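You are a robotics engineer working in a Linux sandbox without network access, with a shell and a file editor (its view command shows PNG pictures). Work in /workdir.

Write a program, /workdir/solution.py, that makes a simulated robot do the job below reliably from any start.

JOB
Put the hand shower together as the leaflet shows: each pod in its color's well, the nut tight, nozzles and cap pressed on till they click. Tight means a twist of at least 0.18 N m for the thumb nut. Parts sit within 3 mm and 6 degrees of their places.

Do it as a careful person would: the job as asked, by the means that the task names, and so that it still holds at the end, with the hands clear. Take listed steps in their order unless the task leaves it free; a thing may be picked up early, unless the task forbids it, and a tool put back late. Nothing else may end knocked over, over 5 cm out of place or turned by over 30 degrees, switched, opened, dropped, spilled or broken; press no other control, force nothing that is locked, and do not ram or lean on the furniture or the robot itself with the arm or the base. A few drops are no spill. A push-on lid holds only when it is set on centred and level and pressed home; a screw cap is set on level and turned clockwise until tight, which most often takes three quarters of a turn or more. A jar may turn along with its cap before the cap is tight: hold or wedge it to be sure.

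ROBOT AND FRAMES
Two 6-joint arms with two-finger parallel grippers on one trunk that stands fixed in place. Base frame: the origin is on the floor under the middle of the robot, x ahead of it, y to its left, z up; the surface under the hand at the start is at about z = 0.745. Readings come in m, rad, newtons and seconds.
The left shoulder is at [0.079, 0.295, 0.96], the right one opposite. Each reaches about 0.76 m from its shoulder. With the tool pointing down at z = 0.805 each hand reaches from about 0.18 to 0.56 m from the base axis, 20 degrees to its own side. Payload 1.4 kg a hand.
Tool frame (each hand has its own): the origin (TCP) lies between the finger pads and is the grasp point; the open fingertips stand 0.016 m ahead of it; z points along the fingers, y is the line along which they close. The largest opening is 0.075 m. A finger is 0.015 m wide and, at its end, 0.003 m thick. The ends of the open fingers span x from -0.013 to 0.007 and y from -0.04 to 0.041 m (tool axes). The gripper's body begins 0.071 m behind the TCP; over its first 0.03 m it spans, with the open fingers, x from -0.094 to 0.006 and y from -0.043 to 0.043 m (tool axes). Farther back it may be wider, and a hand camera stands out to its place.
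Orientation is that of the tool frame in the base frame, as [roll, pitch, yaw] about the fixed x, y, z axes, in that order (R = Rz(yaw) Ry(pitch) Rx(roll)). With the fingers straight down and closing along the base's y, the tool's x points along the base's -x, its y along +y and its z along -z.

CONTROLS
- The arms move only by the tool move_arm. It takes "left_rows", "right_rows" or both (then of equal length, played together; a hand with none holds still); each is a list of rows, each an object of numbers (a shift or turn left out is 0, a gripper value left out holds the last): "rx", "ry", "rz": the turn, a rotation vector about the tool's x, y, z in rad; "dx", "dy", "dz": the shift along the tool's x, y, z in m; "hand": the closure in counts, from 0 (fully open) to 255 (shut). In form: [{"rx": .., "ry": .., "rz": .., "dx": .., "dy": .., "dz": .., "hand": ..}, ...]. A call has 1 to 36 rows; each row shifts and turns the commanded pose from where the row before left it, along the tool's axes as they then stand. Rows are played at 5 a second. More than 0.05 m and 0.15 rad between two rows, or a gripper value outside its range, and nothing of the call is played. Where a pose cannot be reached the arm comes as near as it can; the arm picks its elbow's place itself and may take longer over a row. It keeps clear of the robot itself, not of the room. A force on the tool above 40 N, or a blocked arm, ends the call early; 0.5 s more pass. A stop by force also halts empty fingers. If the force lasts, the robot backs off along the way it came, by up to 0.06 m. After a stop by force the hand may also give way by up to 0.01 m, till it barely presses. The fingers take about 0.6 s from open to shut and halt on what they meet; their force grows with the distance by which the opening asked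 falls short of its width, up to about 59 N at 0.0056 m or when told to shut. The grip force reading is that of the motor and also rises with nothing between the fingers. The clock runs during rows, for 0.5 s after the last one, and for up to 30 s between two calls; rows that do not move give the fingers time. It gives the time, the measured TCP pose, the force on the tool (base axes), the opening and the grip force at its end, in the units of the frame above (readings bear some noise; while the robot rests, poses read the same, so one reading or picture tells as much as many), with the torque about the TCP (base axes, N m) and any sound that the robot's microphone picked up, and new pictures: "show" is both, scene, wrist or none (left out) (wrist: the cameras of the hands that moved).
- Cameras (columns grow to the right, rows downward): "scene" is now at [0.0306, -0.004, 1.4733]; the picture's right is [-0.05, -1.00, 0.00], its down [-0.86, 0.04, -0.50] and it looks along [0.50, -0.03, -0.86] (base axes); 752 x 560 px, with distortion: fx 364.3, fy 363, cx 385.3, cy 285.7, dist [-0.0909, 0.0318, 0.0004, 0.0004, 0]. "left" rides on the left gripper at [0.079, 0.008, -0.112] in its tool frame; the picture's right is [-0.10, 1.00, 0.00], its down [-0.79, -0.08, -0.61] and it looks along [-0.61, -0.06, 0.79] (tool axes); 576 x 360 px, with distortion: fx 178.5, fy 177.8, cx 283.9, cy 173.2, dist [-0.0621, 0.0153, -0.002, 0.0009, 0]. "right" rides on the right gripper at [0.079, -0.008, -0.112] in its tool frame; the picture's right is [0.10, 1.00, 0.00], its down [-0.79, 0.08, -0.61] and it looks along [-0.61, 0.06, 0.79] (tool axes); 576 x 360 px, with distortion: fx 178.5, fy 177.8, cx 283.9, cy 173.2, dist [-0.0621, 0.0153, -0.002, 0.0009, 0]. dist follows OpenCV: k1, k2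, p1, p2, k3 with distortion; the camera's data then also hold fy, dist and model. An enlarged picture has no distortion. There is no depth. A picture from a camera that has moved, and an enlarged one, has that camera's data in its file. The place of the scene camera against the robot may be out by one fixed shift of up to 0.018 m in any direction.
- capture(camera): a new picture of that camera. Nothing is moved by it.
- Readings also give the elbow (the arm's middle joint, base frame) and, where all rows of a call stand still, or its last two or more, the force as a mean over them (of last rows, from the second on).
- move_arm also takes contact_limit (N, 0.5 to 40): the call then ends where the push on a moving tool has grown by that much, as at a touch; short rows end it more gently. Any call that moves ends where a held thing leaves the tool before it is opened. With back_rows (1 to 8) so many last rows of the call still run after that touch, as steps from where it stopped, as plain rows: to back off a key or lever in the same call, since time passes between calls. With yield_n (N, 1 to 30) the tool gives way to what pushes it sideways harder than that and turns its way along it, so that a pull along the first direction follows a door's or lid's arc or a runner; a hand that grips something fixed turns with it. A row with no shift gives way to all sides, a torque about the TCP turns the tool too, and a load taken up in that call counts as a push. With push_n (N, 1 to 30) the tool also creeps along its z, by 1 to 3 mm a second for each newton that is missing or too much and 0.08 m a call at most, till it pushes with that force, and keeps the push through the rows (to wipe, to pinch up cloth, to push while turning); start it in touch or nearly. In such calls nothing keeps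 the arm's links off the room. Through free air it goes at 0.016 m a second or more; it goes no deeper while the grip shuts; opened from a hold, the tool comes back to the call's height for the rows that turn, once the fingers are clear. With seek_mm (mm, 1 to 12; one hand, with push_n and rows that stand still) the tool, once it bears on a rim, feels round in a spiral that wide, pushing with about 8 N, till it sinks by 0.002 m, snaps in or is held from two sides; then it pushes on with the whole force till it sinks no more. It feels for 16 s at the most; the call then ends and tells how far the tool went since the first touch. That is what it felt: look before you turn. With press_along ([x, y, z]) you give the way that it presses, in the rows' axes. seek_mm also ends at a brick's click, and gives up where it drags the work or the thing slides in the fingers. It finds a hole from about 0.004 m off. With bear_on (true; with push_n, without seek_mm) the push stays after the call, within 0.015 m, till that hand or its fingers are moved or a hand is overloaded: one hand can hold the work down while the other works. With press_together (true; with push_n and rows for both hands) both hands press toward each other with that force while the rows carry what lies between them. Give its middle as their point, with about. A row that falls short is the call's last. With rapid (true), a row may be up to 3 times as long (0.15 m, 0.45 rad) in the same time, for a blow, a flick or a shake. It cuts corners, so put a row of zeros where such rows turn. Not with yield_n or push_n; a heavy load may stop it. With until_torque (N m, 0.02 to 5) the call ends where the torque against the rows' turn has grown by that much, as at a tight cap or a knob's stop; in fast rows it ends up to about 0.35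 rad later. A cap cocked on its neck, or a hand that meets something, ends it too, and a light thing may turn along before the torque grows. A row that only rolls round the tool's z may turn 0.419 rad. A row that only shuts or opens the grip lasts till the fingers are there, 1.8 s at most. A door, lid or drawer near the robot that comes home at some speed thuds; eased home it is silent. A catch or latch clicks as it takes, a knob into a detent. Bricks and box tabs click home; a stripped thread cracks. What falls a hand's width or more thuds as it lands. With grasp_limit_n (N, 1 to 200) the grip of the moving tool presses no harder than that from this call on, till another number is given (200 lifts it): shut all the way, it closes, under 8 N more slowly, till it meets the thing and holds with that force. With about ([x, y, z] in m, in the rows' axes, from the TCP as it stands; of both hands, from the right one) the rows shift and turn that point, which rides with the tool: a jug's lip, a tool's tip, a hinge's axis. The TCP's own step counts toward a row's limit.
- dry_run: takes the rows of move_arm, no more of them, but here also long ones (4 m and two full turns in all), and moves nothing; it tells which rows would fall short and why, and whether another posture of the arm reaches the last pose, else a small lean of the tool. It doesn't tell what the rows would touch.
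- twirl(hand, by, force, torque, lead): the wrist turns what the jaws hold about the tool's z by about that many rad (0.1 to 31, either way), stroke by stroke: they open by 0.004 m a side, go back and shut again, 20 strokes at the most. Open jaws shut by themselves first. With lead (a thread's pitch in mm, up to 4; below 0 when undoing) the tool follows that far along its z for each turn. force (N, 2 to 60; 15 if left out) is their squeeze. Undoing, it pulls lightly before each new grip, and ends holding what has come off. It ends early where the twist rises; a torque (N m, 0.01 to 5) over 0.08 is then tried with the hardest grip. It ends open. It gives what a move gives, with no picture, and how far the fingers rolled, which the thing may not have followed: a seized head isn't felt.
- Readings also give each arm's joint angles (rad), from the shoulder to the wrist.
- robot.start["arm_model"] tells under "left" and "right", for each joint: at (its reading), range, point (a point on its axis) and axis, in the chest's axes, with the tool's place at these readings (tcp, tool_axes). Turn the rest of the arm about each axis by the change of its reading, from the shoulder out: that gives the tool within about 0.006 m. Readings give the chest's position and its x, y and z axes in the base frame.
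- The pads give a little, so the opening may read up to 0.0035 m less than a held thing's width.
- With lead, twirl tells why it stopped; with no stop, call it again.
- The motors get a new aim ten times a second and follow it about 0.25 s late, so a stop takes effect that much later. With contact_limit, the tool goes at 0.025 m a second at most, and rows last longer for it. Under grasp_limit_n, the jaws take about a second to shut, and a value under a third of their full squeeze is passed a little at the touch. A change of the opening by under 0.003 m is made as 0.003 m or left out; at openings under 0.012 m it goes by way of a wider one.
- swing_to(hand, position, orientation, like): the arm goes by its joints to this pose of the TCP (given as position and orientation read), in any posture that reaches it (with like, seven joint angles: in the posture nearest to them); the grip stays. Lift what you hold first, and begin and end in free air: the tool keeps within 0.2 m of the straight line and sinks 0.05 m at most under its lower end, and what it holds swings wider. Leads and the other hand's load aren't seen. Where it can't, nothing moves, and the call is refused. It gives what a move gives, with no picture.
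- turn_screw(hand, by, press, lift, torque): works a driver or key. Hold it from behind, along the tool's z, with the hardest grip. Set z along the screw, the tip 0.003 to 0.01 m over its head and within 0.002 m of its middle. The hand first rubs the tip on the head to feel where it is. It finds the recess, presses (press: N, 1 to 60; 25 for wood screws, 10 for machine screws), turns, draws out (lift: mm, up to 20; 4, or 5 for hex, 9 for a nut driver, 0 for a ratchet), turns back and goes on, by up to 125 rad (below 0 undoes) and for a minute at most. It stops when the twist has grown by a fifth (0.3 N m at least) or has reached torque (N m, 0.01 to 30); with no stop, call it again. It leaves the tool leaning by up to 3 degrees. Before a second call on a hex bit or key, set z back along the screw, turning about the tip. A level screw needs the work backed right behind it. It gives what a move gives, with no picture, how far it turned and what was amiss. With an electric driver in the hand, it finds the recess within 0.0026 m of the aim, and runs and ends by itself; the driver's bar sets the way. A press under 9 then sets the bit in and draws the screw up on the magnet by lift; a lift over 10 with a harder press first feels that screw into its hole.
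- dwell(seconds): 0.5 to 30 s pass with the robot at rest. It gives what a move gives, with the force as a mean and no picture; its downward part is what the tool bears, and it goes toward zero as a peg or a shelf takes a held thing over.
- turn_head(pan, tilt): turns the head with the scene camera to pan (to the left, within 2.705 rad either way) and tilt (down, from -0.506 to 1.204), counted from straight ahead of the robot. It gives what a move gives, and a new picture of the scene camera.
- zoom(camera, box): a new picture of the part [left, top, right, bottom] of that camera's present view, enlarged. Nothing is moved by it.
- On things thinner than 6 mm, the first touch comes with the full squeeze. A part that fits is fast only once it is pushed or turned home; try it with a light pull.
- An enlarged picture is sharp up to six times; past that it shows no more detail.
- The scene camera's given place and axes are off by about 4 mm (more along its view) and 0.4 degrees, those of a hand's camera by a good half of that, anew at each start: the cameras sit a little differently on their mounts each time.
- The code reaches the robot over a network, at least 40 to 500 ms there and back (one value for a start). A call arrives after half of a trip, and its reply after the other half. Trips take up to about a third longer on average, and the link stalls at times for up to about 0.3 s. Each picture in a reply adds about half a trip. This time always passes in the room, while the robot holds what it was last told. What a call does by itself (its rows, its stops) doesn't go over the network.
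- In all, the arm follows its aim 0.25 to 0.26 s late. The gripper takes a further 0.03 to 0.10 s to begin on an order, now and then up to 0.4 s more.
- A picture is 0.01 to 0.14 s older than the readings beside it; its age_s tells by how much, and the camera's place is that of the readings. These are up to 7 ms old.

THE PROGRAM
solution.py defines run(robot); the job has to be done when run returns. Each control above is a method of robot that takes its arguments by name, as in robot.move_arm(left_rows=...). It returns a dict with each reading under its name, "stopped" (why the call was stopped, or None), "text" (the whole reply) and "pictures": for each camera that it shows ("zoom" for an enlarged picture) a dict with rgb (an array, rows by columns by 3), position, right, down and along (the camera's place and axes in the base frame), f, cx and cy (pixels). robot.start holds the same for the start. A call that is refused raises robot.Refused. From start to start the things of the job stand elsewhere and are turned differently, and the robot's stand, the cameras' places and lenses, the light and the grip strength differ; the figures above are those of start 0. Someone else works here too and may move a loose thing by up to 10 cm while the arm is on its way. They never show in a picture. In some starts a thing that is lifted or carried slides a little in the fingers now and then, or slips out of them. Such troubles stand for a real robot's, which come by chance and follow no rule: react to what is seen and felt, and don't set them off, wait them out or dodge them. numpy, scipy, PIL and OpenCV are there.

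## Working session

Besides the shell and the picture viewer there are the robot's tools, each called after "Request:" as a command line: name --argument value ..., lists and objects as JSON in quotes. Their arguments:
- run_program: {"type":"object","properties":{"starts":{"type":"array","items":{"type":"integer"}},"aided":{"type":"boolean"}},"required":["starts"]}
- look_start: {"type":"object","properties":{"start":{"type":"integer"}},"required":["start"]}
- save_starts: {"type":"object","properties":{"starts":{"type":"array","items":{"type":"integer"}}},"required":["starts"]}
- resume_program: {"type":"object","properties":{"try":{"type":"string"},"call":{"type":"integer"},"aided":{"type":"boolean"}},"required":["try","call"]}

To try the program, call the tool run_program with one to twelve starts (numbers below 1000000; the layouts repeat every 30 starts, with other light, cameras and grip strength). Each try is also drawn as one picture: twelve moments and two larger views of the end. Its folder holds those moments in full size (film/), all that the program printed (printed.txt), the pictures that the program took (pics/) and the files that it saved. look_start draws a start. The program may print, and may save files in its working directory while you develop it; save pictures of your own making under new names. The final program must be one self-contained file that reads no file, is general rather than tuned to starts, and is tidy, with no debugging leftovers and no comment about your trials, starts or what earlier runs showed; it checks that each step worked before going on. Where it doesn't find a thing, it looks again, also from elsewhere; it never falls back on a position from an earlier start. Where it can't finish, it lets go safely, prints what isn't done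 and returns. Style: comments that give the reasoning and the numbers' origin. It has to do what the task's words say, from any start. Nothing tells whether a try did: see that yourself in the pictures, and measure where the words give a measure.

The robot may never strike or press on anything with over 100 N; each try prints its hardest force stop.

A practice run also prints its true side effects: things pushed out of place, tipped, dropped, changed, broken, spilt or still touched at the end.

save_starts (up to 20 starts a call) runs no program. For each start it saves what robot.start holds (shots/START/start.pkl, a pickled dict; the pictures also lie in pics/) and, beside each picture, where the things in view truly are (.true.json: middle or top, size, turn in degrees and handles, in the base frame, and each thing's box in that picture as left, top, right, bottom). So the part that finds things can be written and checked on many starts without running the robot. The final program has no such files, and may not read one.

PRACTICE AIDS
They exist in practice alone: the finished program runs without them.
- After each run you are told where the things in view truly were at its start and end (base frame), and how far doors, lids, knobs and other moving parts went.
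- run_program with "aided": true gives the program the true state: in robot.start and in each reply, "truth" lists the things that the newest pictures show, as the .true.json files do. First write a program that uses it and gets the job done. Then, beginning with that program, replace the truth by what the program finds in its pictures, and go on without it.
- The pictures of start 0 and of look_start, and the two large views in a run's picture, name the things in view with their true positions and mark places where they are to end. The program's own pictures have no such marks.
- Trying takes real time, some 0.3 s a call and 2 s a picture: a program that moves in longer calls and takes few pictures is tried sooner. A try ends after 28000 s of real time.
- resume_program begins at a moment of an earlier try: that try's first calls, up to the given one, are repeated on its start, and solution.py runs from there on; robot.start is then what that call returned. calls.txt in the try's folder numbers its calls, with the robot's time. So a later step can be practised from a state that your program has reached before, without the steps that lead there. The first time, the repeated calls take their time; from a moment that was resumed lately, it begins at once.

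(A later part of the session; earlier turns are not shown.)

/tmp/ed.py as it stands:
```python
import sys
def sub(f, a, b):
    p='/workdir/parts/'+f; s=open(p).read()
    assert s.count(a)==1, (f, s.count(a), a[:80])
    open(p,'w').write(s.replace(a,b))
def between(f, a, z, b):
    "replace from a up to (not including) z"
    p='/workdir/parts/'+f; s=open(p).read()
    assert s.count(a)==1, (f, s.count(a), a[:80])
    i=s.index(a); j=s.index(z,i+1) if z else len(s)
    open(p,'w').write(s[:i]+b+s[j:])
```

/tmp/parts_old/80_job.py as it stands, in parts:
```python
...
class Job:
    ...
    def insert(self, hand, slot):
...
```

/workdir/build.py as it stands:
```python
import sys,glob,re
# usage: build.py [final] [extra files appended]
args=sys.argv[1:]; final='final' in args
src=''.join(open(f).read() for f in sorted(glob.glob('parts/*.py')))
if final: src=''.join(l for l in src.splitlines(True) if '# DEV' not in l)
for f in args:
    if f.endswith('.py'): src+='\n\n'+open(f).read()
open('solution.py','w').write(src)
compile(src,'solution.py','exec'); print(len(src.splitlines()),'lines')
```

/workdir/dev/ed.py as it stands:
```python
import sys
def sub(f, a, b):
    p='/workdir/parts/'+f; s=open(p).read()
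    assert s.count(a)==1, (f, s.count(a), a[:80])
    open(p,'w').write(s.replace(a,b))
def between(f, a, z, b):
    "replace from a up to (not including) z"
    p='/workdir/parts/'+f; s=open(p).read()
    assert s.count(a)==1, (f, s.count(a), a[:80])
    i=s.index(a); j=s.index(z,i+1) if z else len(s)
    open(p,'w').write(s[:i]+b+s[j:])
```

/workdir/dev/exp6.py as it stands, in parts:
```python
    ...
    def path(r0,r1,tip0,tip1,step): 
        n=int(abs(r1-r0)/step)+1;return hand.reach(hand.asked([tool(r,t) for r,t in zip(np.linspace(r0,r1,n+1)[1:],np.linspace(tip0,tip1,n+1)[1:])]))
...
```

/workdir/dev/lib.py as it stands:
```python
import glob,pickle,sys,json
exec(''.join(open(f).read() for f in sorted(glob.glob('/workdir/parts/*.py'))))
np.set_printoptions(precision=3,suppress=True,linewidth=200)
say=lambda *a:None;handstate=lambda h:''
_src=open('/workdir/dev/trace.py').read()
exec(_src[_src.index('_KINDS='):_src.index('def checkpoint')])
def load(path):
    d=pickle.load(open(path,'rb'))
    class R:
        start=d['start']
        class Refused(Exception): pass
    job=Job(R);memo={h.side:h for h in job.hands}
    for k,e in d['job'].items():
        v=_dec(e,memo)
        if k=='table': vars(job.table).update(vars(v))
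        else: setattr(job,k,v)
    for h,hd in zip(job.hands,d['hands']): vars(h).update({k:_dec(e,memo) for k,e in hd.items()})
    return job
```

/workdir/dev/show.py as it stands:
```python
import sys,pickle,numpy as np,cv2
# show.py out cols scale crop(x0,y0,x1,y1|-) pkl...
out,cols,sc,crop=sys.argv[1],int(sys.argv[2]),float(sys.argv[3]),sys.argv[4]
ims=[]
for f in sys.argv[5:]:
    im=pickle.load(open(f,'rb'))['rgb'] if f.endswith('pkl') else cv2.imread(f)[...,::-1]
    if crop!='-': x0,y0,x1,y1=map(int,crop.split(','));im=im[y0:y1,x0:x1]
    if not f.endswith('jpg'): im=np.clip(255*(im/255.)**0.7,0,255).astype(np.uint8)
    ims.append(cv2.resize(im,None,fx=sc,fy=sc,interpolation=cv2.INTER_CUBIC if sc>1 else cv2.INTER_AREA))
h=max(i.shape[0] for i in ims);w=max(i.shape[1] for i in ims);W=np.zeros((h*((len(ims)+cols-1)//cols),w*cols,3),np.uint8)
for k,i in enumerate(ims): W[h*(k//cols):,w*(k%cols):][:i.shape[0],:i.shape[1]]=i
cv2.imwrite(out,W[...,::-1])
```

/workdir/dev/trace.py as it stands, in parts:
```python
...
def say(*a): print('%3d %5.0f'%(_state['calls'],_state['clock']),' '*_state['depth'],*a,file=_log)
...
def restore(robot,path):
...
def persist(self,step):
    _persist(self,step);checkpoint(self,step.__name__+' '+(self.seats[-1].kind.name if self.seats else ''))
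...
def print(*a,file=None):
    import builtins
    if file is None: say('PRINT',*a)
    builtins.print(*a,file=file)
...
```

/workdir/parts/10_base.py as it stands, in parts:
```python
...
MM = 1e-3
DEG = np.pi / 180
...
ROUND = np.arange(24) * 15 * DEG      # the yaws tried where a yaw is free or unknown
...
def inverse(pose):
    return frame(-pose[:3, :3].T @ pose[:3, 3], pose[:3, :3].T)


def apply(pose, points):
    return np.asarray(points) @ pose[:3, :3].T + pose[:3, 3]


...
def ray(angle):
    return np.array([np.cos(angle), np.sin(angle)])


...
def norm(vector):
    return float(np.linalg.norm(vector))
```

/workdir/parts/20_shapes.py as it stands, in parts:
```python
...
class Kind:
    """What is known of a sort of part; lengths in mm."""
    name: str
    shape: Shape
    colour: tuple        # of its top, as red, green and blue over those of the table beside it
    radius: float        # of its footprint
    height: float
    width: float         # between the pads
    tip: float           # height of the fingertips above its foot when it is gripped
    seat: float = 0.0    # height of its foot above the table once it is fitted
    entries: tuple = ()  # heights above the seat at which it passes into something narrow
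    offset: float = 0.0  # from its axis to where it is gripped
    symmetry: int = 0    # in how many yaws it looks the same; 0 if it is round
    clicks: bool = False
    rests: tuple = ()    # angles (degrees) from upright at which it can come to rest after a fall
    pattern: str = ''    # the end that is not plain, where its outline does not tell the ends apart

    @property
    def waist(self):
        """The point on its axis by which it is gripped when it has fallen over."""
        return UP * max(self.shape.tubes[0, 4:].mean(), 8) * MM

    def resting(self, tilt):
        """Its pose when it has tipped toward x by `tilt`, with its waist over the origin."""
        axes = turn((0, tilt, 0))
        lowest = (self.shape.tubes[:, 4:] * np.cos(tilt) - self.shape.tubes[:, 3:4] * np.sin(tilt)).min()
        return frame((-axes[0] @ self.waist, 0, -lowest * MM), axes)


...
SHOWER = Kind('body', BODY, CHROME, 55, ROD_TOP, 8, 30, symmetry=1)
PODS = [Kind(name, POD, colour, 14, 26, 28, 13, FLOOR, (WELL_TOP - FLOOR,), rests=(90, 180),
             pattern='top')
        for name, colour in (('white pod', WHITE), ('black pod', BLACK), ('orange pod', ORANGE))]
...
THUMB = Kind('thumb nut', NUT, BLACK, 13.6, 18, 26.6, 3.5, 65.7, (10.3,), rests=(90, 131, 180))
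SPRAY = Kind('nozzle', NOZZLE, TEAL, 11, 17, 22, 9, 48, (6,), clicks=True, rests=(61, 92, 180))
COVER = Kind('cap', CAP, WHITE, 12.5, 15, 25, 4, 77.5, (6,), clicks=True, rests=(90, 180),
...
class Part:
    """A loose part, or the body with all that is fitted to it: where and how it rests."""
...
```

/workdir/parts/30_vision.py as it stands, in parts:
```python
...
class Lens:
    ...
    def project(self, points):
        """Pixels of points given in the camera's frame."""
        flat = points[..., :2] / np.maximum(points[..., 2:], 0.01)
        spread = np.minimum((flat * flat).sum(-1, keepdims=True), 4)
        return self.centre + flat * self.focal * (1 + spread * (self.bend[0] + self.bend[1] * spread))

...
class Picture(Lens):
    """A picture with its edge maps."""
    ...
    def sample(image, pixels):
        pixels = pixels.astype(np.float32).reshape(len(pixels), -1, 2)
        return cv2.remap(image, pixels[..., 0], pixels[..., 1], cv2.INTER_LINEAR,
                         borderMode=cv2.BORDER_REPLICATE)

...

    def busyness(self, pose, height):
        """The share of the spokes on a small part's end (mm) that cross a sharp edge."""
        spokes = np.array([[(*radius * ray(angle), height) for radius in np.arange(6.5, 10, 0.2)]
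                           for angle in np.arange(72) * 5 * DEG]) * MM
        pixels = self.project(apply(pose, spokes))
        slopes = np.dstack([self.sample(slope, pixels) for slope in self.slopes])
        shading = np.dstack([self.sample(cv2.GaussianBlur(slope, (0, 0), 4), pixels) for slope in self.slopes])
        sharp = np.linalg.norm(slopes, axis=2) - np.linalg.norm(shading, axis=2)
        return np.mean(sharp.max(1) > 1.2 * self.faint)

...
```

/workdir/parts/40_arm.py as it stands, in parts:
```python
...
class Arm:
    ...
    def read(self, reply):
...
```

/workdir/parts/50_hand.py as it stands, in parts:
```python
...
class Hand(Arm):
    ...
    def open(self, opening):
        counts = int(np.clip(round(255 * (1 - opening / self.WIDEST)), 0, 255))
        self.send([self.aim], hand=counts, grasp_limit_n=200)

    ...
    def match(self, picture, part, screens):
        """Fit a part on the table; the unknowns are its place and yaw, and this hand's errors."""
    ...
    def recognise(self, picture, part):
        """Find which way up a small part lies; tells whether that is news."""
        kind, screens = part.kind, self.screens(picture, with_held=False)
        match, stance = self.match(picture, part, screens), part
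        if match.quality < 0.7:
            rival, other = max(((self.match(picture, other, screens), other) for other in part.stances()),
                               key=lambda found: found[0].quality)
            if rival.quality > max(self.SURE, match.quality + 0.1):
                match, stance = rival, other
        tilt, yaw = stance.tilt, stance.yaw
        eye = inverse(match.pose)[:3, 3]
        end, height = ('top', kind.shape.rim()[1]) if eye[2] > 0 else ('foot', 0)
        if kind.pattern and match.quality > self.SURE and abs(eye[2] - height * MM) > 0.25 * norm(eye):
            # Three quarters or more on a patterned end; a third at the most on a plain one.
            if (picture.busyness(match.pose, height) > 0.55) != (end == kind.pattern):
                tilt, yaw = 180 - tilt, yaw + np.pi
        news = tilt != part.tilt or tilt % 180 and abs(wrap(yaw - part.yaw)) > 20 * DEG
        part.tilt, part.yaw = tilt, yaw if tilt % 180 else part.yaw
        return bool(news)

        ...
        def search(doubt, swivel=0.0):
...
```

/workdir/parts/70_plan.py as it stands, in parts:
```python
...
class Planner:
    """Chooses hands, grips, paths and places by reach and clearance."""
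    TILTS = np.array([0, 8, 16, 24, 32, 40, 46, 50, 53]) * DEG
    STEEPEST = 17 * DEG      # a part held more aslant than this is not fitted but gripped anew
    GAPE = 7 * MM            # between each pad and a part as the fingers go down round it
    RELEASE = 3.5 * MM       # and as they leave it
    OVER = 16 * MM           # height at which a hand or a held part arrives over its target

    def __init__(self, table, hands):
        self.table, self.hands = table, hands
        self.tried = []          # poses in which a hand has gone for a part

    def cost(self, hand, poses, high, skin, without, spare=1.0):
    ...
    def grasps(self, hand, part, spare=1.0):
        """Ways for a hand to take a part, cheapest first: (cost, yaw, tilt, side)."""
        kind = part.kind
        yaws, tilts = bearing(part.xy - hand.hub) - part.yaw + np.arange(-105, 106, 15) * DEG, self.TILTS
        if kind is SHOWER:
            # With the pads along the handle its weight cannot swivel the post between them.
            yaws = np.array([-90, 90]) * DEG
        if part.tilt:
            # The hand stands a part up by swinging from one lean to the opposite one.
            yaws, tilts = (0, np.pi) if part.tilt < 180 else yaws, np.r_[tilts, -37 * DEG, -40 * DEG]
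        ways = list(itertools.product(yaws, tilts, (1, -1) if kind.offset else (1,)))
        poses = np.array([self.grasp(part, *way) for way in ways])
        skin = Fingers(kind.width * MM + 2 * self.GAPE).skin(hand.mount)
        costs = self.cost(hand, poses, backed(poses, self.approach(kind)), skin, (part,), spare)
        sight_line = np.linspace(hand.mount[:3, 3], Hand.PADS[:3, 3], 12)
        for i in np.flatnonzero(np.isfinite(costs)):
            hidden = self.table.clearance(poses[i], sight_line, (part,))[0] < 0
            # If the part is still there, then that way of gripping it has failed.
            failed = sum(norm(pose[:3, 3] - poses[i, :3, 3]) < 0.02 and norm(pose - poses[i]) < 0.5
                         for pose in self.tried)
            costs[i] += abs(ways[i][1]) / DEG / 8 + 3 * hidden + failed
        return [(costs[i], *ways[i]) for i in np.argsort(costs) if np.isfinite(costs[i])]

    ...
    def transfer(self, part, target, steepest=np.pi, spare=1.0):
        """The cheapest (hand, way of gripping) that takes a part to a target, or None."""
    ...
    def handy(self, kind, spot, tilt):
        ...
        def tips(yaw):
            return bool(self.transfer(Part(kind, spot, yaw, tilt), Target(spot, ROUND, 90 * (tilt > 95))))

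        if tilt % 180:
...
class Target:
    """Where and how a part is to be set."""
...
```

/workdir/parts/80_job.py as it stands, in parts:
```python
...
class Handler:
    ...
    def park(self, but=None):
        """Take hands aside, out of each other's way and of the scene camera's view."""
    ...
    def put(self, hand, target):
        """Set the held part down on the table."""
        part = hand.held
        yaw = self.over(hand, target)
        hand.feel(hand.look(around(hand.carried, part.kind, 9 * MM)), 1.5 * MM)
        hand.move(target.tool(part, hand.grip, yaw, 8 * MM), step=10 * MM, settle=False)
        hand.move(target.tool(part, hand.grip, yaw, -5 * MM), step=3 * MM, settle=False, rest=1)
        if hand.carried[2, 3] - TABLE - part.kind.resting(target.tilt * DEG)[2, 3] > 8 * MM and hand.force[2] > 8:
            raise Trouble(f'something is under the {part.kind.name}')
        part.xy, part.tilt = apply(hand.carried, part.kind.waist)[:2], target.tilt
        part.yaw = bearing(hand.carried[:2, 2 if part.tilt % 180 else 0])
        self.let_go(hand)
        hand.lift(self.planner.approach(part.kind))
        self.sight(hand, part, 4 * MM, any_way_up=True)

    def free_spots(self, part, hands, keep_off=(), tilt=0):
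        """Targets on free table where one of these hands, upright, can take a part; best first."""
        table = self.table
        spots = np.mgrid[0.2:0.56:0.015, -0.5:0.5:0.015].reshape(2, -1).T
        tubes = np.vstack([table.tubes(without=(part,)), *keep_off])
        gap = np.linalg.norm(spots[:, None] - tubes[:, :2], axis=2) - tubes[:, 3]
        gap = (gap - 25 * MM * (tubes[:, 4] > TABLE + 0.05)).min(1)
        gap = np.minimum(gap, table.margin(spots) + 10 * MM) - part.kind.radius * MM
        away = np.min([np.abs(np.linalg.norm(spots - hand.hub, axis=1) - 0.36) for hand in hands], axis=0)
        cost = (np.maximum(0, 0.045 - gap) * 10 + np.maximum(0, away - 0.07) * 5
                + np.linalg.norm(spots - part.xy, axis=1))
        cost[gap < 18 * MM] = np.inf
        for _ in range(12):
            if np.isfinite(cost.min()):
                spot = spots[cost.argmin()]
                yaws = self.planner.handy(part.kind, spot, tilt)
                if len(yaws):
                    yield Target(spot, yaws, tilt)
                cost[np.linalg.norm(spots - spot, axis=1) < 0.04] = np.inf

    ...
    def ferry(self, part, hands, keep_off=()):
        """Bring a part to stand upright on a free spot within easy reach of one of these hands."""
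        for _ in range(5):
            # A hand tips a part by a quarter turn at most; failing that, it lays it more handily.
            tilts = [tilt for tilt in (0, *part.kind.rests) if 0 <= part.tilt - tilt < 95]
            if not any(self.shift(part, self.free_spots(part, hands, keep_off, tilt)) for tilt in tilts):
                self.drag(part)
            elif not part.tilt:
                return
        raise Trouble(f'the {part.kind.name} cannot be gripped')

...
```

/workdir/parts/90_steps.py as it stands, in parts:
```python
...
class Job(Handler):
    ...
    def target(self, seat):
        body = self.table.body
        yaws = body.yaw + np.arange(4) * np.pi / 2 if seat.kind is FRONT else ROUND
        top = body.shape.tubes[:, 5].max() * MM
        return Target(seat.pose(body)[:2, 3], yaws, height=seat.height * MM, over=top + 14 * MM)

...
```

View /workdir/v/a.png

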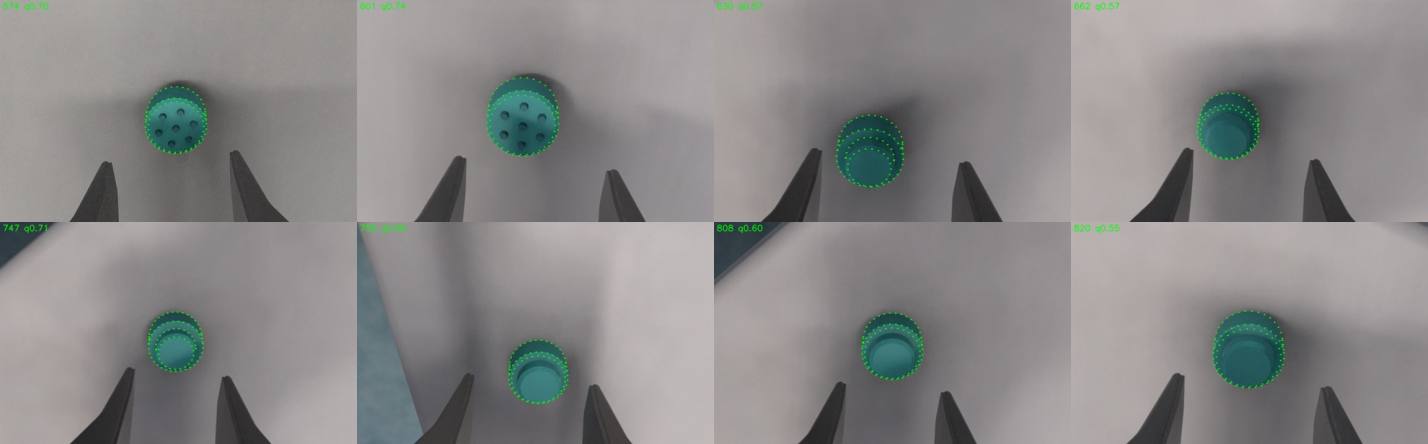

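```bash
cd /workdir && cat > dev/m3.py <<'E'
exec(open('/workdir/dev/lib.py').read())
import re,os
def busy(self,pose,height,r0,r1):
    spokes = np.array([[(*radius * ray(angle), height) for radius in np.arange(r0, r1, 0.2)] for angle in np.arange(72) * 5 * DEG]) * MM
    pixels = self.project(apply(pose, spokes))
    slopes = np.dstack([self.sample(slope, pixels) for slope in self.slopes])
    shading = np.dstack([self.sample(cv2.GaussianBlur(slope, (0, 0), 4), pixels) for slope in self.slopes])
    sharp = np.linalg.norm(slopes, axis=2) - np.linalg.norm(shading, axis=2)
    return np.mean(sharp.max(1) > 1.2 * self.faint)
rows=[]
for d in sorted(glob.glob('/workdir/runs/03[246]_start*')):
    L=open(d+'/log.txt').read().splitlines()
    for i,l in enumerate(L[:-1]):
        if 'recognise' in l and 'measure nozzle' in L[i+1]:
            n=int(l.split()[0]);f=d+'/fit/%03d.pkl'%n
            if not os.path.exists(f): continue
            p=pickle.load(open(f,'rb'));r=p['rec'][0];tilt=int(l.split()[-2])
            if tilt%180: continue
            pic=Picture(dict(rgb=p['rgb'],position=np.zeros(3),right=(1,0,0),down=(0,1,0),along=(0,0,1),f=p['f'],cx=p['c'][0],cy=p['c'][1]))
            T=r['T'];eye=inverse(T)[:3,3];h=15.6 if eye[2]>0 else 0
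            rows.append((d[-12:],n,tilt,r['q'],busy(pic,T,h,0,4.6),busy(pic,T,h,0,6),busy(pic,T,16.6 if h else 0,0,5.5),abs(eye[2]-h*MM)/norm(eye),p['f']/norm(eye)*MM))
rows.sort(key=lambda r:r[6])
print(len(rows))
for r in rows[:32]: print(r[:3],np.round(r[3:],2))
E
./py dev/m3.py
```

```text
Traceback (most recent call last):
  File "/workdir/dev/m3.py", line 21, in <module>
    rows.append((d[-12:],n,tilt,r['q'],busy(pic,T,h,0,4.6),busy(pic,T,h,0,6),busy(pic,T,16.6 if h else 0,0,5.5),abs(eye[2]-h*MM)/norm(eye),p['f']/norm(eye)*MM))
                                       ~~~~^^^^^^^^^^^^^^^
  File "/workdir/dev/m3.py", line 5, in busy
    pixels = self.project(apply(pose, spokes))
  File "<string>", line 416, in project
ValueError: operands could not be broadcast together with shapes (72,23,2) (2,2) 
```

```bash
cd /workdir && sed -n 1,59p parts/30_vision.py | grep -n "focal\|centre\|def " ; sed -i "s/f=p\['f'\],cx/f=p['f'][0],cx/; s/p\['f'\]\/norm(eye)/p['f'][0]\/norm(eye)/" dev/m3.py; ./py dev/m3.py
```

```text
16:    def __init__(self, data):
19:        self.focal = np.array([data['f'], data.get('fy', data['f'])])
20:        self.centre = np.array([data['cx'], data['cy']])
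24:    def project(self, points):
28:        return self.centre + flat * self.focal * (1 + spread * (self.bend[0] + self.bend[1] * spread))
30:    def inside(self, pixels, border=3):
33:    def box(self, points):
45:    def __init__(self, data):
57:    def sample(image, pixels):
189
('032_start155', 22, 0) [0.2  0.   0.   0.   0.81 3.5 ]
('032_start155', 37, 0) [0.12 0.   0.   0.   0.82 4.1 ]
('034_start173', 403, 0) [0.14 0.   0.   0.   0.78 4.64]
('s/036_start5', 630, 180) [0.57 0.   0.   0.   0.86 4.97]
('s/036_start5', 762, 180) [0.66 0.   0.   0.   0.86 4.93]
('s/036_start5', 891, 180) [0.66 0.   0.   0.   0.86 4.66]
('s/036_start5', 747, 180) [0.71 0.06 0.06 0.06 0.9  4.04]
('s/036_start5', 876, 180) [0.77 0.07 0.11 0.11 0.91 4.44]
('032_start155', 52, 0) [0.17 0.15 0.15 0.17 0.8  3.62]
('s/036_start5', 662, 0) [0.57 0.19 0.36 0.25 0.81 4.04]
('s/036_start5', 781, 180) [0.52 0.   0.4  0.33 0.31 6.05]
('s/036_start5', 820, 0) [0.55 0.24 0.43 0.33 0.82 4.72]
('s/036_start5', 650, 180) [0.53 0.17 0.53 0.36 0.28 6.08]
('s/036_start5', 633, 180) [0.55 0.19 0.62 0.38 0.26 5.76]
('s/036_start5', 793, 0) [0.59 0.28 0.47 0.42 0.8  3.95]
('s/036_start5', 808, 0) [0.6  0.32 0.49 0.42 0.83 4.03]
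('s/036_start5', 765, 180) [0.5  0.35 0.49 0.46 0.25 5.76]
('032_start155', 67, 0) [0.3  1.   1.   0.75 0.88 3.39]
('032_start152', 407, 0) [0.65 0.85 0.94 0.89 0.83 5.04]
('s/036_start5', 525, 0) [0.74 0.92 0.96 0.9  0.82 4.67]
('032_start150', 360, 0) [0.77 1.   1.   1.   0.82 4.82]
('032_start150', 392, 0) [0.81 1.   1.   1.   0.83 4.67]
('032_start150', 419, 0) [0.85 1.   1.   1.   0.83 5.  ]
('032_start150', 446, 0) [0.75 1.   1.   1.   0.4  5.36]
('032_start150', 462, 0) [0.77 0.88 0.88 1.   0.42 6.2 ]
('032_start150', 468, 0) [0.83 1.   1.   1.   0.81 4.91]
('032_start151', 369, 0) [0.65 0.99 0.99 1.   0.81 5.16]
('032_start151', 402, 0) [0.77 1.   1.   1.   0.83 4.75]
('032_start151', 433, 0) [0.74 1.   1.   1.   0.83 4.73]
('032_start151', 454, 0) [0.72 1.   1.   1.   0.52 5.58]
('032_start151', 468, 0) [0.71 1.   1.   1.   0.55 4.88]
('032_start151', 471, 0) [0.74 1.   1.   1.   0.82 4.5 ]
```

```bash
cd /workdir && python3 - <<'E'
import sys,os
sys.path.insert(0,'/workdir/dev')
from ed import *
B,S,V,O,A,H,T,P,J,X=sorted(os.listdir('parts'))
sub(S,"""    pattern: str = ''    # the end that is not plain, where its outline does not tell the ends apart
""","""    pattern: tuple = ()  # the end that is not plain, and the radii between which it is not
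""")
sub(S,"pattern='top')","pattern=('top', 6.5, 10))")
sub(S,"clicks=True, rests=(61, 92, 180))","clicks=True, rests=(61, 92, 180),\n             pattern=('top', 0, 4.6))")
sub(S,"rests=(90, 180),\n             pattern='foot')","rests=(100, 180),\n             pattern=('foot', 6.5, 10))")
sub(V,"def busyness(self, pose, height):","def busyness(self, pose, height, inner, outer):")
sub(V,"np.arange(6.5, 10, 0.2)","np.arange(inner, outer, 0.2)")
between(H,"            # Three quarters or more on a patterned end","        news = ","""            # Three quarters or more on a patterned end; a third or so on a plain one.
            if (picture.busyness(match.pose, height, *kind.pattern[1:]) > 0.55) != (end == kind.pattern[0]):
                tilt, yaw = tilt if tilt % 180 else 180 - tilt, yaw + np.pi
""")
sub(P,"    GAPE = 7 * MM ","    SWING = 82               # degrees by which a hand can tip a part before it nears the table itself\n    GAPE = 7 * MM ")
sub(P,"np.r_[tilts, -37 * DEG, -40 * DEG]","np.r_[tilts, -30 * DEG, -36 * DEG]")
sub(P,"""            return bool(self.transfer(Part(kind, spot, yaw, tilt), Target(spot, ROUND, 90 * (tilt > 95))))
""","""            target = Target(spot, ROUND, max(0, tilt - self.SWING))
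            return bool(self.transfer(Part(kind, spot, yaw, tilt), target))
""")
sub(J,"yield Target(spot, yaws, tilt)","yield Target(spot, yaws, max(tilt, part.tilt - self.planner.SWING))")
sub(J,"""        part.xy, part.tilt = apply(hand.carried, part.kind.waist)[:2], target.tilt
""","""        part.xy = apply(hand.carried, part.kind.waist)[:2]
        part.tilt = min((0, *part.kind.rests), key=lambda rest: abs(rest - target.tilt))
""")
sub(J,"""            # A hand tips a part by a quarter turn at most; failing that, it lays it more handily.
            tilts = [tilt for tilt in (0, *part.kind.rests) if 0 <= part.tilt - tilt < 95]
""","""            # A part that is let go within 20 degrees of a way to rest rocks into it by itself.
            # Where no hand can tip it up, it is laid down more handily.
            tilts = [tilt for tilt in (0, *part.kind.rests) if 0 <= part.tilt - tilt < self.planner.SWING + 20]
""")
E
(TIP=1 ./py dev/mock.py 2 5 > /tmp/m1.txt 2>&1 & TIP=1 ./py dev/mock.py 9 17 > /tmp/m2.txt 2>&1; wait); cat /tmp/m1.txt /tmp/m2.txt | cut -c1-220
cat > dev/e42.py <<'E'


def run(robot):
    import glob
    ck={True:'/workdir/runs/036_start32/ck_596.pkl',False:'/workdir/runs/036_start5/ck_627.pkl'}[robot.start['clock']<1400]
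    job=restore(robot,ck);job.table.others[:,3]=0.016
    try:
        while job.todo: job.persist(job.assemble)
        job.park();print('DONE')
    except Hopeless: print('hopeless',job.todo[0].name)
    except Exception: say(traceback.format_exc()[-900:]);raise
E
python3 build.py dev/trace.py dev/e42.py
```

```text
2 robot 484s cpu 16s body [507.  53.] 
   white pod 180: whi:l-30>98(52) whi:l-30>8(51)
   black pod 90: bla:r-30>8(52)
   orange pod 90: ora:l0>90(0) ora:l-30>8(51)
   nozzle 61: noz:r24>0(36)
   nozzle 180: noz:r-30>98(52) noz:r-30>10(51)
   nozzle 61: noz:l24>0(36)
   nozzle 61: noz:r24>0(36)
   thumb nut 131: thu:l0>90(40) thu:r-36>8(45)
   cap 180: cap:r-30>100(50) cap:l-30>18(51)
5 robot 467s cpu 25s body [478.  20.] 
   white pod 180: whi:l-30>98(52) whi:l-30>8(52)
   black pod 180: bla:r-30>98(52) bla:r-30>8(52)
   orange pod 180: ora:l-30>98(52) ora:l-30>8(52)
   nozzle 61: noz:r-30>0(31)
   nozzle 92: noz:l0>61(31) noz:l-30>0(31)
   nozzle 92: noz:r-30>10(51)
   nozzle 61: noz:r0>61(0) noz:r24>0(36)
   thumb nut 180: thu:r-30>98(52) thu:r-30>8(52)
   cap 100: cap:r-30>18(52)
9 robot 557s cpu 26s body [474. -32.] 
   white pod 90: whi:l-30>8(51)
   black pod 180: bla:l50>98(32) bla:l-30>8(51)
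   orange pod 180: ora:l-30>98(52) ora:r-30>8(51)
   nozzle 180: noz:l-30>98(52) noz:r-30>10(52)
   nozzle 180: noz:r-30>98(52) noz:r-30>10(52)
   nozzle 180: noz:r-30>98(51) noz:l-30>10(52)
   nozzle 180: noz:r-30>98(52) noz:r-30>10(52)
   thumb nut 131: thu:r0>90(40) thu:r-30>8(52)
   cap 180: cap:r40>100(40) cap:l46>18(36)
17 robot 541s cpu 34s body [ 467. -214.] 
   white pod 180: whi:l46>98(36) whi:l-30>8(51)
   black pod 180: bla:l-30>98(51) bla:r-30>8(51)
   orange pod 180: ora:l-30>98(52) ora:l-30>8(51)
   nozzle 92: noz:r0>61(31) noz:r-30>0(30)
   nozzle 180: noz:l-36>98(46) noz:l-30>10(52)
   nozzle 92: noz:r0>61(31) noz:r32>0(29)
   nozzle 61: noz:l-30>0(30)
   thumb nut 90: thu:r46>8(36)
   cap 100: cap:r0>100(0) cap:l50>18(31)
2226 lines
```

Request:
resume_program --try "036_start32" --call 596 --aided true

```text
start 32: the program ran to its end; ended at 1489 s after 98 calls; force stops 0; side effects: none; picture: runs/039_start32/film.png
truly, at the start (base frame, m): hand shower body middle [0.515, -0.021, 0.783], turned -84.0 degrees; white filter pod middle [0.273, 0.134, 0.758], turned 12.0 degrees; black filter pod middle [0.251, -0.074, 0.758], turned -8.0 degrees; orange filter pod middle [0.353, 0.454, 0.758], turned -110.0 degrees; spacer ring middle [0.533, 0.233, 0.754], turned 104.0 degrees; spreader plate middle [0.275, 0.234, 0.754], turned 96.0 degrees; rotor middle [0.525, 0.426, 0.752], turned 5.0 degrees; face plate middle [0.527, -0.282, 0.76], turned -180.0 degrees; spray nozzle middle [0.298, -0.046, 0.754], turned 163.0 degrees; spray nozzle middle [0.364, -0.276, 0.754], turned 62.0 degrees; spray nozzle middle [0.354, 0.128, 0.754], turned 104.0 degrees; spray nozzle middle [0.356, -0.207, 0.754], turned 27.0 degrees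; thumb nut middle [0.396, -0.022, 0.754], turned -5.0 degrees; center cap middle [0.26, -0.235, 0.752], turned -161.0 degrees
truly, at the end (base frame, m): hand shower body middle [0.332, -0.01, 0.783], turned -76.0 degrees; spacer ring middle [0.313, 0.062, 0.771], turned 61.0 degrees; face plate middle [0.313, 0.062, 0.796], turned 15.0 degrees; spray nozzle middle [0.322, 0.028, 0.801], turned -108.0 degrees; spray nozzle middle [0.304, 0.096, 0.802], turned -144.0 degrees; spray nozzle middle [0.279, 0.053, 0.801], turned -15.0 degrees; spray nozzle middle [0.347, 0.071, 0.802], turned -31.0 degrees; thumb nut middle [0.313, 0.062, 0.82], turned 86.0 degrees; center cap middle [0.313, 0.062, 0.831], turned 112.0 degrees; glass shade middle [0.32, -0.595, 0.775], turned -73.0 degrees; glass shade middle [0.495, -0.535, 0.775], turned -90.0 degrees
Seen: the cap lies 180 degrees from upright.
Trouble: the right arm fell short.
DONE
```

Request:
resume_program --try "036_start5" --call 627 --aided true

```text
start 5: the program ran to its end; ended at 2046 s after 239 calls; force stops 0; side effects: none; picture: runs/040_start5/film.png
truly, at the start (base frame, m): hand shower body middle [0.466, -0.054, 0.783], turned -99.0 degrees; white filter pod middle [0.358, 0.397, 0.758], turned 104.0 degrees; black filter pod middle [0.262, -0.125, 0.758], turned 135.0 degrees; orange filter pod middle [0.272, 0.378, 0.758], turned -178.0 degrees; spacer ring middle [0.277, 0.124, 0.754], turned 126.0 degrees; spreader plate middle [0.383, 0.272, 0.754], turned 6.0 degrees; rotor middle [0.574, 0.266, 0.752], turned 173.0 degrees; face plate middle [0.544, -0.451, 0.76], turned 84.0 degrees; spray nozzle middle [0.317, -0.047, 0.754], turned 175.0 degrees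; spray nozzle middle [0.436, 0.146, 0.754], turned -12.0 degrees; spray nozzle middle [0.327, -0.192, 0.754], turned -35.0 degrees; spray nozzle middle [0.243, -0.429, 0.754], turned -73.0 degrees; thumb nut middle [0.378, -0.222, 0.754], turned 83.0 degrees; center cap middle [0.301, -0.252, 0.752], turned -120.0 degrees; leaflet middle [0.667, -0.038, 0.878], turned -92.0 degrees
truly, at the end (base frame, m): hand shower body middle [0.438, -0.083, 0.783], turned -82.0 degrees; white filter pod middle [0.456, -0.005, 0.764], turned 73.0 degrees; black filter pod middle [0.411, 0.013, 0.764], turned -135.0 degrees; orange filter pod middle [0.417, -0.035, 0.764], turned -121.0 degrees; spacer ring middle [0.428, -0.009, 0.771], turned 108.0 degrees; spreader plate middle [0.428, -0.01, 0.786], turned -128.0 degrees; rotor middle [0.428, -0.01, 0.787], turned 127.0 degrees; face plate middle [0.428, -0.009, 0.796], turned 9.0 degrees; spray nozzle middle [0.462, -0.004, 0.801], turned 70.0 degrees; spray nozzle middle [0.422, 0.025, 0.802], turned 32.0 degrees; spray nozzle middle [0.393, -0.015, 0.802], turned -52.0 degrees; spray nozzle middle [0.434, -0.044, 0.802], turned 129.0 degrees; thumb nut middle [0.428, -0.009, 0.82], turned 37.0 degrees; center cap middle [0.428, -0.009, 0.831], turned -104.0 degrees; glass shade middle [0.32, -0.695, 0.775], turned -73.0 degrees; glass shade middle [0.495, -0.635, 0.775], turned -90.0 degrees
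Seen: the nozzle lies 180 degrees from upright.
Trouble: the nozzle cannot be set down as it is held.
Seen: the nozzle lies 180 degrees from upright.
Seen: the nozzle lies 92 degrees from upright.
Seen: the nozzle lies 92 degrees from upright.
Trouble: the nozzle is not where it was.
Seen: the nozzle lies 92 degrees from upright.
Seen: the cap lies 180 degrees from upright.
DONE
```

```bash
cd /workdir; grep -n -B7 -A4 "fell short" runs/039_start32/log.txt | head -30 | cut -c1-330; echo; sed -n 1,32p runs/040_start5/log.txt | cut -c1-220; grep "PRINT\|recognise\| take\| put\|find\|ferry" runs/040_start5/log.txt | sed -n 8,60p | cut -c1-160
```

```text
43- 32  1345     measure cap q0.51 dx [ 0.1  0.0 -0.1 -0.1 -0.0  0.5  0.1  0.0  0.0] at [259.7 -78.6] -76.2 err [11.9 -2.4 -6.5 -1.0  1.0 -1.4]
44- 33  1348     inch [-2.4 -0.5] tcp[261.4 -84.3  21.6] F[ 0.9 -0.1 -0.5] Mz 0.03 w 38.8
45- 34  1350     shut tcp[261.2 -84.2  21.7] F[ 1.2 -0.1 -0.7] Mz 0.04 w 23.0
46- 35  1352     move to [261.2 -84.2  66.7] tcp[263.8 -81.9  70.7] foot[260.5 -68.6  63.4] lean 100.2 F[ 0.4 -0.6  1.0] Mz 0.02 w 23.0
47- 36  1352     feel q0.64 dx [-0.1 -0.1  2.2  0.0  0.5 -1.2] grip [ 8.2 -0.3 15.4]
48- 36  1352    put right T[260.0 -80.0]/18
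49- 37  1356      TEXT move_arm ["right hand out of reach, approached as far as the arm can: row 20 (row 20: the arm would meet the robot's body; short by 0.003 m and 0.14 rad)"] ['truth']
50: 38  1357     !! travel Stopped('the right arm fell short')
51: 38  1357    !! put Stopped('the right arm fell short')
52: 38  1357   !! ferry Stopped('the right arm fell short')
53: 38  1357  !! assemble Stopped('the right arm fell short')
54: 38  1357  PRINT Trouble: the right arm fell short.
55- 38  1357  withdraw
56- 39  1360   move to [234.9 -94.3 129.3] tcp[238.1 -93.1 134.0] foot[231.0 -85.1 120.2] lean 56.9 F[-0.4 -0.1  0.6] Mz 0.02 w 23.0
57- 39  1360   put right T[259.7 -78.6]/100
58- 40  1364    travel right to [266.4 -78.6  73.8] tcp[267.3 -78.4  74.1] foot[252.7 -78.4  64.7] lean 99.9 F[-0.2 -1.1  1.0] Mz 0.00 w 23.0

  1  1507  assemble
  1  1507   take right nozzle@[ 262.9 -479.7] (-0.7077,0,1)
  1  1507    approach right nozzle@[ 262.9 -479.7] [ 263.7 -480.3   24.5]
  2  1515     travel right to [ 263.7 -480.3   57.5] tcp[ 262.4 -482.6   54.6] F[-0.9 -0.5 -1.0] Mz 0.04 w 29.7
  4  1516      busyness 0 0.00
  4  1516     recognise True 180 -0
  4  1516     measure nozzle q0.59 dx [ 3.2 -6.6  0.0 -3.6  7.5  2.8  0.2  0.7 -0.1] at [ 266.1 -486.3] 0.0 err [ 6.5 -7.2 -3.1  3.3 -0.7  1.2]
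  4  1516    !! approach Tipped('the nozzle lies 180 degrees from upright')
  4  1516   !! take Tipped('the nozzle lies 180 degrees from upright')
  4  1516  !! assemble Tipped('the nozzle lies 180 degrees from upright')
  4  1516  PRINT Seen: the nozzle lies 180 degrees from upright.
  4  1516  assemble
  4  1516   ferry nozzle@[ 266.1 -486.3]/180 (right)
  4  1516    take right nozzle@[ 266.1 -486.3]/180 (-0.7313,-0.5236,1)
  4  1516     approach right nozzle@[ 266.1 -486.3]/180 [ 270.5 -490.2   15.4]
  5  1526      travel right to [ 284.6 -502.9   48.4] tcp[ 287.5 -504.3   47.7] F[ 0.7 -1.1  0.3] Mz -0.02 w 35.6
  7  1528       busyness 0 0.00
  7  1528      recognise False 180 0
  7  1528      measure nozzle q0.78 dx [-1.1 -0.6 -0.0  1.8  1.0 -2.2  0.0  0.0 -0.2] at [ 265.0 -486.9] -0.0 err [ 8.3 -6.2 -5.3  3.3 -0.7  1.0]
  8  1531     move to [ 269.3 -490.8   15.4] tcp[ 269.3 -491.0   15.9] F[ 0.2 -0.3  0.2] Mz 0.04 w 35.6
  9  1531     measure nozzle q0.72 dx [ 0.2 -0.1  0.0 -0.7  0.4  0.6 -0.1  0.1  0.0] at [ 265.2 -487.0] 0.0 err [ 7.6 -5.8 -4.7  3.2 -0.6  1.0]
 10  1535     inch [ 2.1 -0.3] tcp[ 270.2 -490.3   16.2] F[ 0.1 -1.0 -0.3] Mz -0.02 w 35.6
 11  1537     shut tcp[ 270.3 -490.3   16.2] F[ 0.3 -0.2  0.1] Mz 0.00 w 19.9
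 12  1539     move to [ 270.3 -490.3   61.2] tcp[ 273.0 -491.6   60.7] foot[ 268.5 -487.6   61.0] lean 179.4 F[ 2.0 -1.0 -0.9] Mz 0.00 w 19.9
 13  1539     feel q0.63 dx [-1.3  1.1  0.5 -0.1  2.1 -0.6] grip [3.9 1.0 3.0]
 13  1539    put right T[ 320.0 -470.0]/98
 13  1539    !! put Trouble('the nozzle cannot be set down as it is held')
 13  1539   !! ferry Trouble('the nozzle cannot be set down as it is held')
 13  1539  !! assemble Trouble('the nozzle cannot be set down as it is held')
 13  1539  PRINT Trouble: the nozzle cannot be set down as it is held.
 13  1539  withdraw
 14  1542   move to [ 272.3 -491.5  122.5] tcp[ 275.1 -493.0  122.9] foot[ 272.1 -489.1  122.2] lean 178.7 F[ 0.3 -0.8 -0.1] Mz 0.02 w 19.9
 13  1539    put right T[ 320.0 -470.0]/98
 13  1539    !! put Trouble('the nozzle cannot be set down as it is held')
 13  1539   !! ferry Trouble('the nozzle cannot be set down as it is held')
 13  1539  PRINT Trouble: the nozzle cannot be set down as it is held.
 14  1542   put right T[ 265.2 -487.0]/180
 22  1553    recognise False 180 180
 30  1558   find  3 body@[433.4 -15.9] cap@[ 439.1 -326.8] nozzle@[ 267.0 -483.7]
 30  1558   take right nozzle@[ 267.0 -483.7] (-0.2062,0,1)
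 34  1574     recognise True 180 -0
 34  1574   !! take Tipped('the nozzle lies 180 degrees from upright')
 34  1574  PRINT Seen: the nozzle lies 180 degrees from upright.
 34  1574   ferry nozzle@[ 268.6 -485.1]/180 (right)
 34  1574    take right nozzle@[ 268.6 -485.1]/180 (-0.2065,-0.5236,1)
 37  1585      recognise False 180 -0
 43  1597    put right T[ 305.0 -470.0]/98
 51  1612     recognise False 92 -90
 51  1612    take right nozzle@[ 300.7 -468.0]/92 (0,-0.5236,1)
 54  1620      recognise True 92 90
 54  1620    !! take Tipped('the nozzle lies 92 degrees from upright')
 54  1620   !! ferry Tipped('the nozzle lies 92 degrees from upright')
 54  1620  PRINT Seen: the nozzle lies 92 degrees from upright.
 54  1620   ferry nozzle@[ 297.0 -472.1]/92 (right)
 54  1620    take right nozzle@[ 297.0 -472.1]/92 (0,-0.5236,1)
 58  1636      recognise True 92 270
 58  1636    !! take Tipped('the nozzle lies 92 degrees from upright')
 58  1636   !! ferry Tipped('the nozzle lies 92 degrees from upright')
 58  1636  PRINT Seen: the nozzle lies 92 degrees from upright.
 58  1636   ferry nozzle@[ 298.2 -467.9]/92 (right)
 58  1636    take right nozzle@[ 298.2 -467.9]/92 (0,-0.5236,1)
 62  1652      recognise False 92 268
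 77  1681    put right T[ 305.0 -485.0]/10
 85  1695     recognise False 0 -75
 85  1695    !! put Trouble('the nozzle is not where it was')
 85  1695   !! ferry Trouble('the nozzle is not where it was')
 85  1695  PRINT Trouble: the nozzle is not where it was.
 96  1713   find  3 body@[433.4 -15.9] cap@[ 439.1 -326.9] nozzle@[ 283.4 -474.9]
 96  1713   take right nozzle@[ 283.4 -474.9] (-0.6986,0,1)
100  1728     recognise True 92 120
100  1728   !! take Tipped('the nozzle lies 92 degrees from upright')
100  1728  PRINT Seen: the nozzle lies 92 degrees from upright.
100  1728   ferry nozzle@[ 285.9 -473.4]/92 (right)
100  1728    take right nozzle@[ 285.9 -473.4]/92 (3.142,0,1)
103  1740      recognise False 92 122
108  1752    put right T[ 320.0 -455.0]/61
116  1764     recognise False 61 90
116  1764    take right nozzle@[ 321.5 -454.4]/61 (0,-0.5236,1)
120  1780      recognise False 61 88
128  1799    put right T[ 320.0 -455.0]/0
136  1815     recognise False 0 -30
136  1815   take right nozzle@[ 316.8 -452.8] (-0.004231,0,1)
139  1825     recognise False 0 -30
164  1876   take right cap@[ 439.1 -326.9] (-0.03799,0,1)
167  1884     recognise True 180 -0
```

```bash
cd /workdir && grep -n "busyness\|measure noz" runs/040_start5/log.txt | sed -n 12,34p | cut -c1-150; ./py dev/show.py v/a.png 4 0.62 - runs/040_start5/fit/0{51,54,58,62,64,85}.jpg runs/040_start5/fit/1{00,03}.jpg
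```

```text
64: 39  1589     measure nozzle q0.70 dx [-0.2 -0.3  0.0  0.5  0.8  1.0  0.0 -0.0 -0.1] at [ 268.1 -485.4] 0.0 err [ 5.3 -1.5 -3.6  3.0 -0.2  0.9]
75: 51  1612      busyness 0 0.00
77: 51  1612     measure nozzle q0.70 dx [-0.5  1.1  0.3  1.0 -2.3  8.7  0.3  0.7  0.1] at [ 300.7 -468.0] -89.7 err [ 6.3 -3.8  5.0  3.3  0.5  1.0]
82: 54  1620      measure nozzle q0.43 dx [-3.7 -4.1 -1.6  7.5  5.8  3.0 -0.5 -0.5 -1.1] at [ 297.0 -472.1] 88.4 err [13.8  2.0  8.0  2.8 -0.0 -0.1]
94: 58  1636      measure nozzle q0.50 dx [ 1.2  4.2 -1.6 -2.2 -7.0  6.1  0.1  0.7 -0.2] at [ 298.2 -467.9] 268.4 err [11.7 -5.1 14.2  2.9  0.6 -0.3]
106: 62  1652      measure nozzle q0.49 dx [-0.7 -4.0 -0.5  1.3  6.8 -9.2  0.8  0.6 -0.0] at [ 297.5 -471.9] 267.9 err [13.0  1.8  5.0  3.6  1.3 -0.3]
108: 64  1660     measure nozzle q0.61 dx [ -0.1   0.1   0.2   0.3  -0.3 -13.7   0.5   0.1  -0.0] at [ 297.4 -471.8] 268.1 err [13.3  1.4 -8.7  4.1  1
110: 66  1663     measure nozzle q0.50 dx [-0.3 -0.2 -0.2  0.3  0.2 -2.2  0.1  0.3  0.0] at [ 297.1 -471.9] 268.0 err [ 13.6   1.6 -10.9   4.2   1.6  
112: 68  1666     measure nozzle q0.47 dx [ 0.1  0.3 -0.0 -0.0 -0.1 -0.1  0.0  0.0  0.0] at [ 297.2 -471.6] 267.9 err [ 13.5   1.5 -11.1   4.2   1.6  
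114: 70  1670     measure nozzle q0.47 dx [-0.3  0.1 -0.1  0.1 -0.0  0.2  0.0 -0.0 -0.0] at [ 296.9 -471.5] 267.9 err [ 13.6   1.4 -10.9   4.3   1.6  
116: 72  1673     measure nozzle q0.46 dx [ 0.0 -0.3 -0.1  0.0  0.1  0.4  0.0  0.1  0.0] at [ 296.9 -471.8] 267.7 err [ 13.6   1.5 -10.5   4.3   1.7  
118: 74  1676     measure nozzle q0.49 dx [ 0.3  0.1  0.2 -0.1 -0.0  0.3  0.1  0.1  0.0] at [ 297.2 -471.7] 267.9 err [ 13.5   1.5 -10.2   4.4   1.7  
129: 85  1695     measure nozzle q0.21 dx [-1.0 -1.9  0.0  2.6  3.6 -3.9  0.3 -0.9  0.7] at [ 304.6 -484.2] -74.5 err [ 13.5   1.5 -10.2   4.4   1.7  
142:100  1728      busyness 15.6 1.00
144:100  1728     measure nozzle q0.65 dx [ 2.5  1.5  2.3 -8.5 -4.8  6.5 -3.7 -0.2 -0.5] at [ 285.9 -473.4] 122.3 err [ 5.1 -3.3 -3.7  0.7  1.5 -0.9]
154:103  1740       busyness 15.6 0.72
156:103  1740      measure nozzle q0.65 dx [-0.8  0.1 -0.3  0.7  0.4  0.6 -0.3 -0.6  0.0] at [ 285.2 -473.3] 122.0 err [ 5.8 -2.9 -3.1  0.4  0.9 -0.8]
158:105  1747     measure nozzle q0.62 dx [-0.5 -0.0  0.1  1.1  0.1 -0.2 -0.0 -0.2 -0.0] at [ 284.6 -473.3] 122.1 err [ 6.9 -2.8 -3.3  0.4  0.7 -0.8]
169:116  1764     measure nozzle q0.41 dx [ 0.3  0.2 -1.6 -0.2 -0.1 -0.1  0.1 -0.9  0.3] at [ 321.5 -454.4] 88.1 err [ 6.7 -2.9 -3.4  0.5 -0.2 -0.5]
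173:120  1780       busyness 15.6 1.00
175:120  1780      measure nozzle q0.46 dx [ 1.1  3.9 -4.0 -1.6 -5.7 -1.8 -0.1 -0.7 -0.1] at [ 322.6 -450.5] 84.1 err [ 5.1 -8.6 -5.3  0.4 -0.9 -0.6]
177:122  1788     measure nozzle q0.45 dx [-0.4 -0.4 -0.3  1.1  1.0 -0.3  0.1 -0.6  0.2] at [ 322.1 -450.8] 83.9 err [ 6.2 -7.6 -5.6  0.5 -1.5 -0.4]
179:124  1791     measure nozzle q0.46 dx [ 0.1 -0.2 -0.1 -0.1  0.1 -0.4 -0.1 -0.3 -0.0] at [ 322.2 -451.0] 83.7 err [ 6.1 -7.6 -6.0  0.4 -1.8 -0.4]
```

View /workdir/v/a.png

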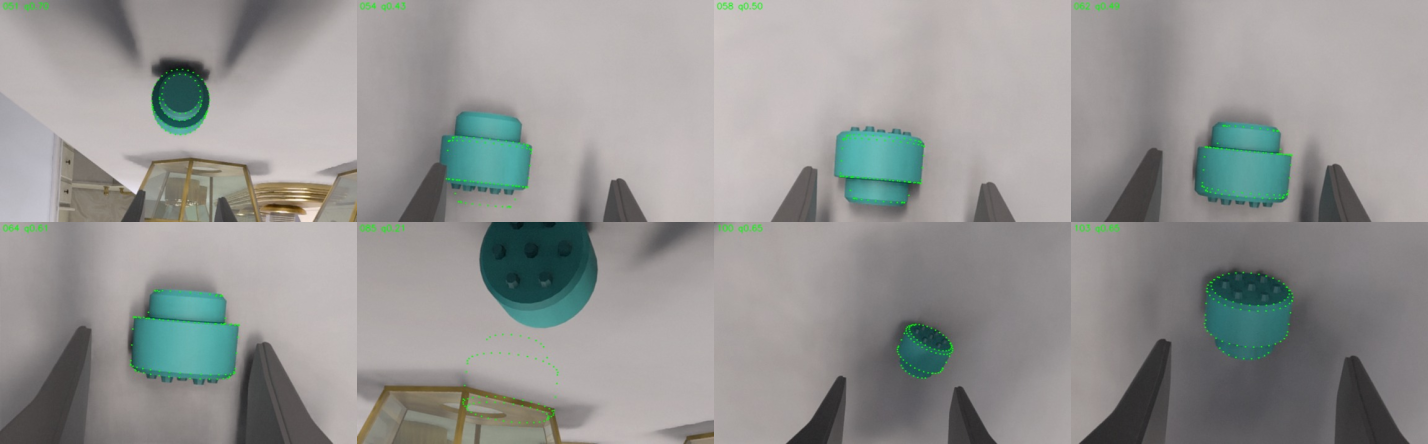

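```bash
cd /workdir && sed -i 's/np.r_\[tilts, -30 \* DEG, -36 \* DEG\]/np.r_[tilts, -24 * DEG, -36 * DEG]/' parts/70_plan.py && cat > dev/m4.py <<'E'
import glob,re
for d in sorted(glob.glob('/workdir/runs/0[23]*_start*')):
    try: L=open(d+'/log.txt').read().splitlines()
    except OSError: continue
    for i,l in enumerate(L):
        if 'STOPPED' in l and 'left the tool' in l:
            take=[x for x in L[:i] if re.search(r' take ',x)][-1:]
            shut=[x for x in L[:i] if re.search(r' shut ',x)][-1:]
            fnd=[x for x in L[i:] if ' find ' in x][:1]
            if not take: continue
            nm=re.search(r'take \w+ (.*?)@(\[.*?\])',take[0])
            after=re.findall(nm[1]+r'@(\[.*?\]\S*)',fnd[0]) if fnd else ''
            body=re.findall(r'body@(\[.*?\])',fnd[0]) if fnd else ''
            print(d.split('/')[-1],nm[1],nm[2],'t+%d'%(int(l.split()[1])-int(shut[0].split()[1])),'calls+%d'%(int(l.split()[0])-int(shut[0].split()[0])),re.search(r'row \d+',l)[0],'->',after[:1],'body',body,L[i+1].split()[3] if '!!' in L[i+1] else '')
E
python3 dev/m4.py
```

```text
020_start90 spacer ring [599.5 209.9] t+2 calls+1 row 6 -> ['[597.2 210.0]'] body ['[392.9  24.0]'] 
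024_start115 face plate [ 484.4 -346.9] t+2 calls+1 row 7 -> ['[ 474.7 -358.4]'] body ['[365.8  40.7]'] 
027_start141 spacer ring [563.0 363.2] t+4 calls+3 row 5 -> ['[496.5 365.6]'] body ['[352.8  15.7]'] 
027_start145 face plate [ 768.0 -258.6] t+7 calls+3 row 21 -> ['[613.0 106.2]'] body ['[369.2  22.9]'] 
027_start146 thumb nut [ 318.3 -435.6] t+22 calls+6 row 1 -> [] body ['[354.0  12.3]'] 
034_start164 spacer ring [542.6  73.2] t+2 calls+1 row 6 -> ['[540.6  74.0]'] body ['[316.5 -18.5]'] 
034_start164 face plate [ 541.6 -394.8] t+2 calls+1 row 6 -> ['[ 544.4 -395.6]'] body ['[316.2 -18.9]'] 
034_start167 spacer ring [594.0 201.6] t+5 calls+3 row 5 -> ['[593.2 191.5]'] body ['[311.6  42.9]'] 
034_start170 thumb nut [ 487.2 -259.5] t+2 calls+1 row 3 ->  body  
034_start192 spacer ring [567.3 223.3] t+5 calls+3 row 6 -> ['[553.1 238.6]'] body ['[403.2 -23.3]'] 
034_start192 face plate [ 468.3 -391.9] t+1 calls+1 row 5 -> ['[ 464.6 -398.8]'] body ['[403.2 -24.1]'] 
036_start5 nozzle [442.4 141.6] t+2 calls+1 row 6 -> ['[ 262.9 -479.7]'] body ['[433.4 -15.9]'] 
```

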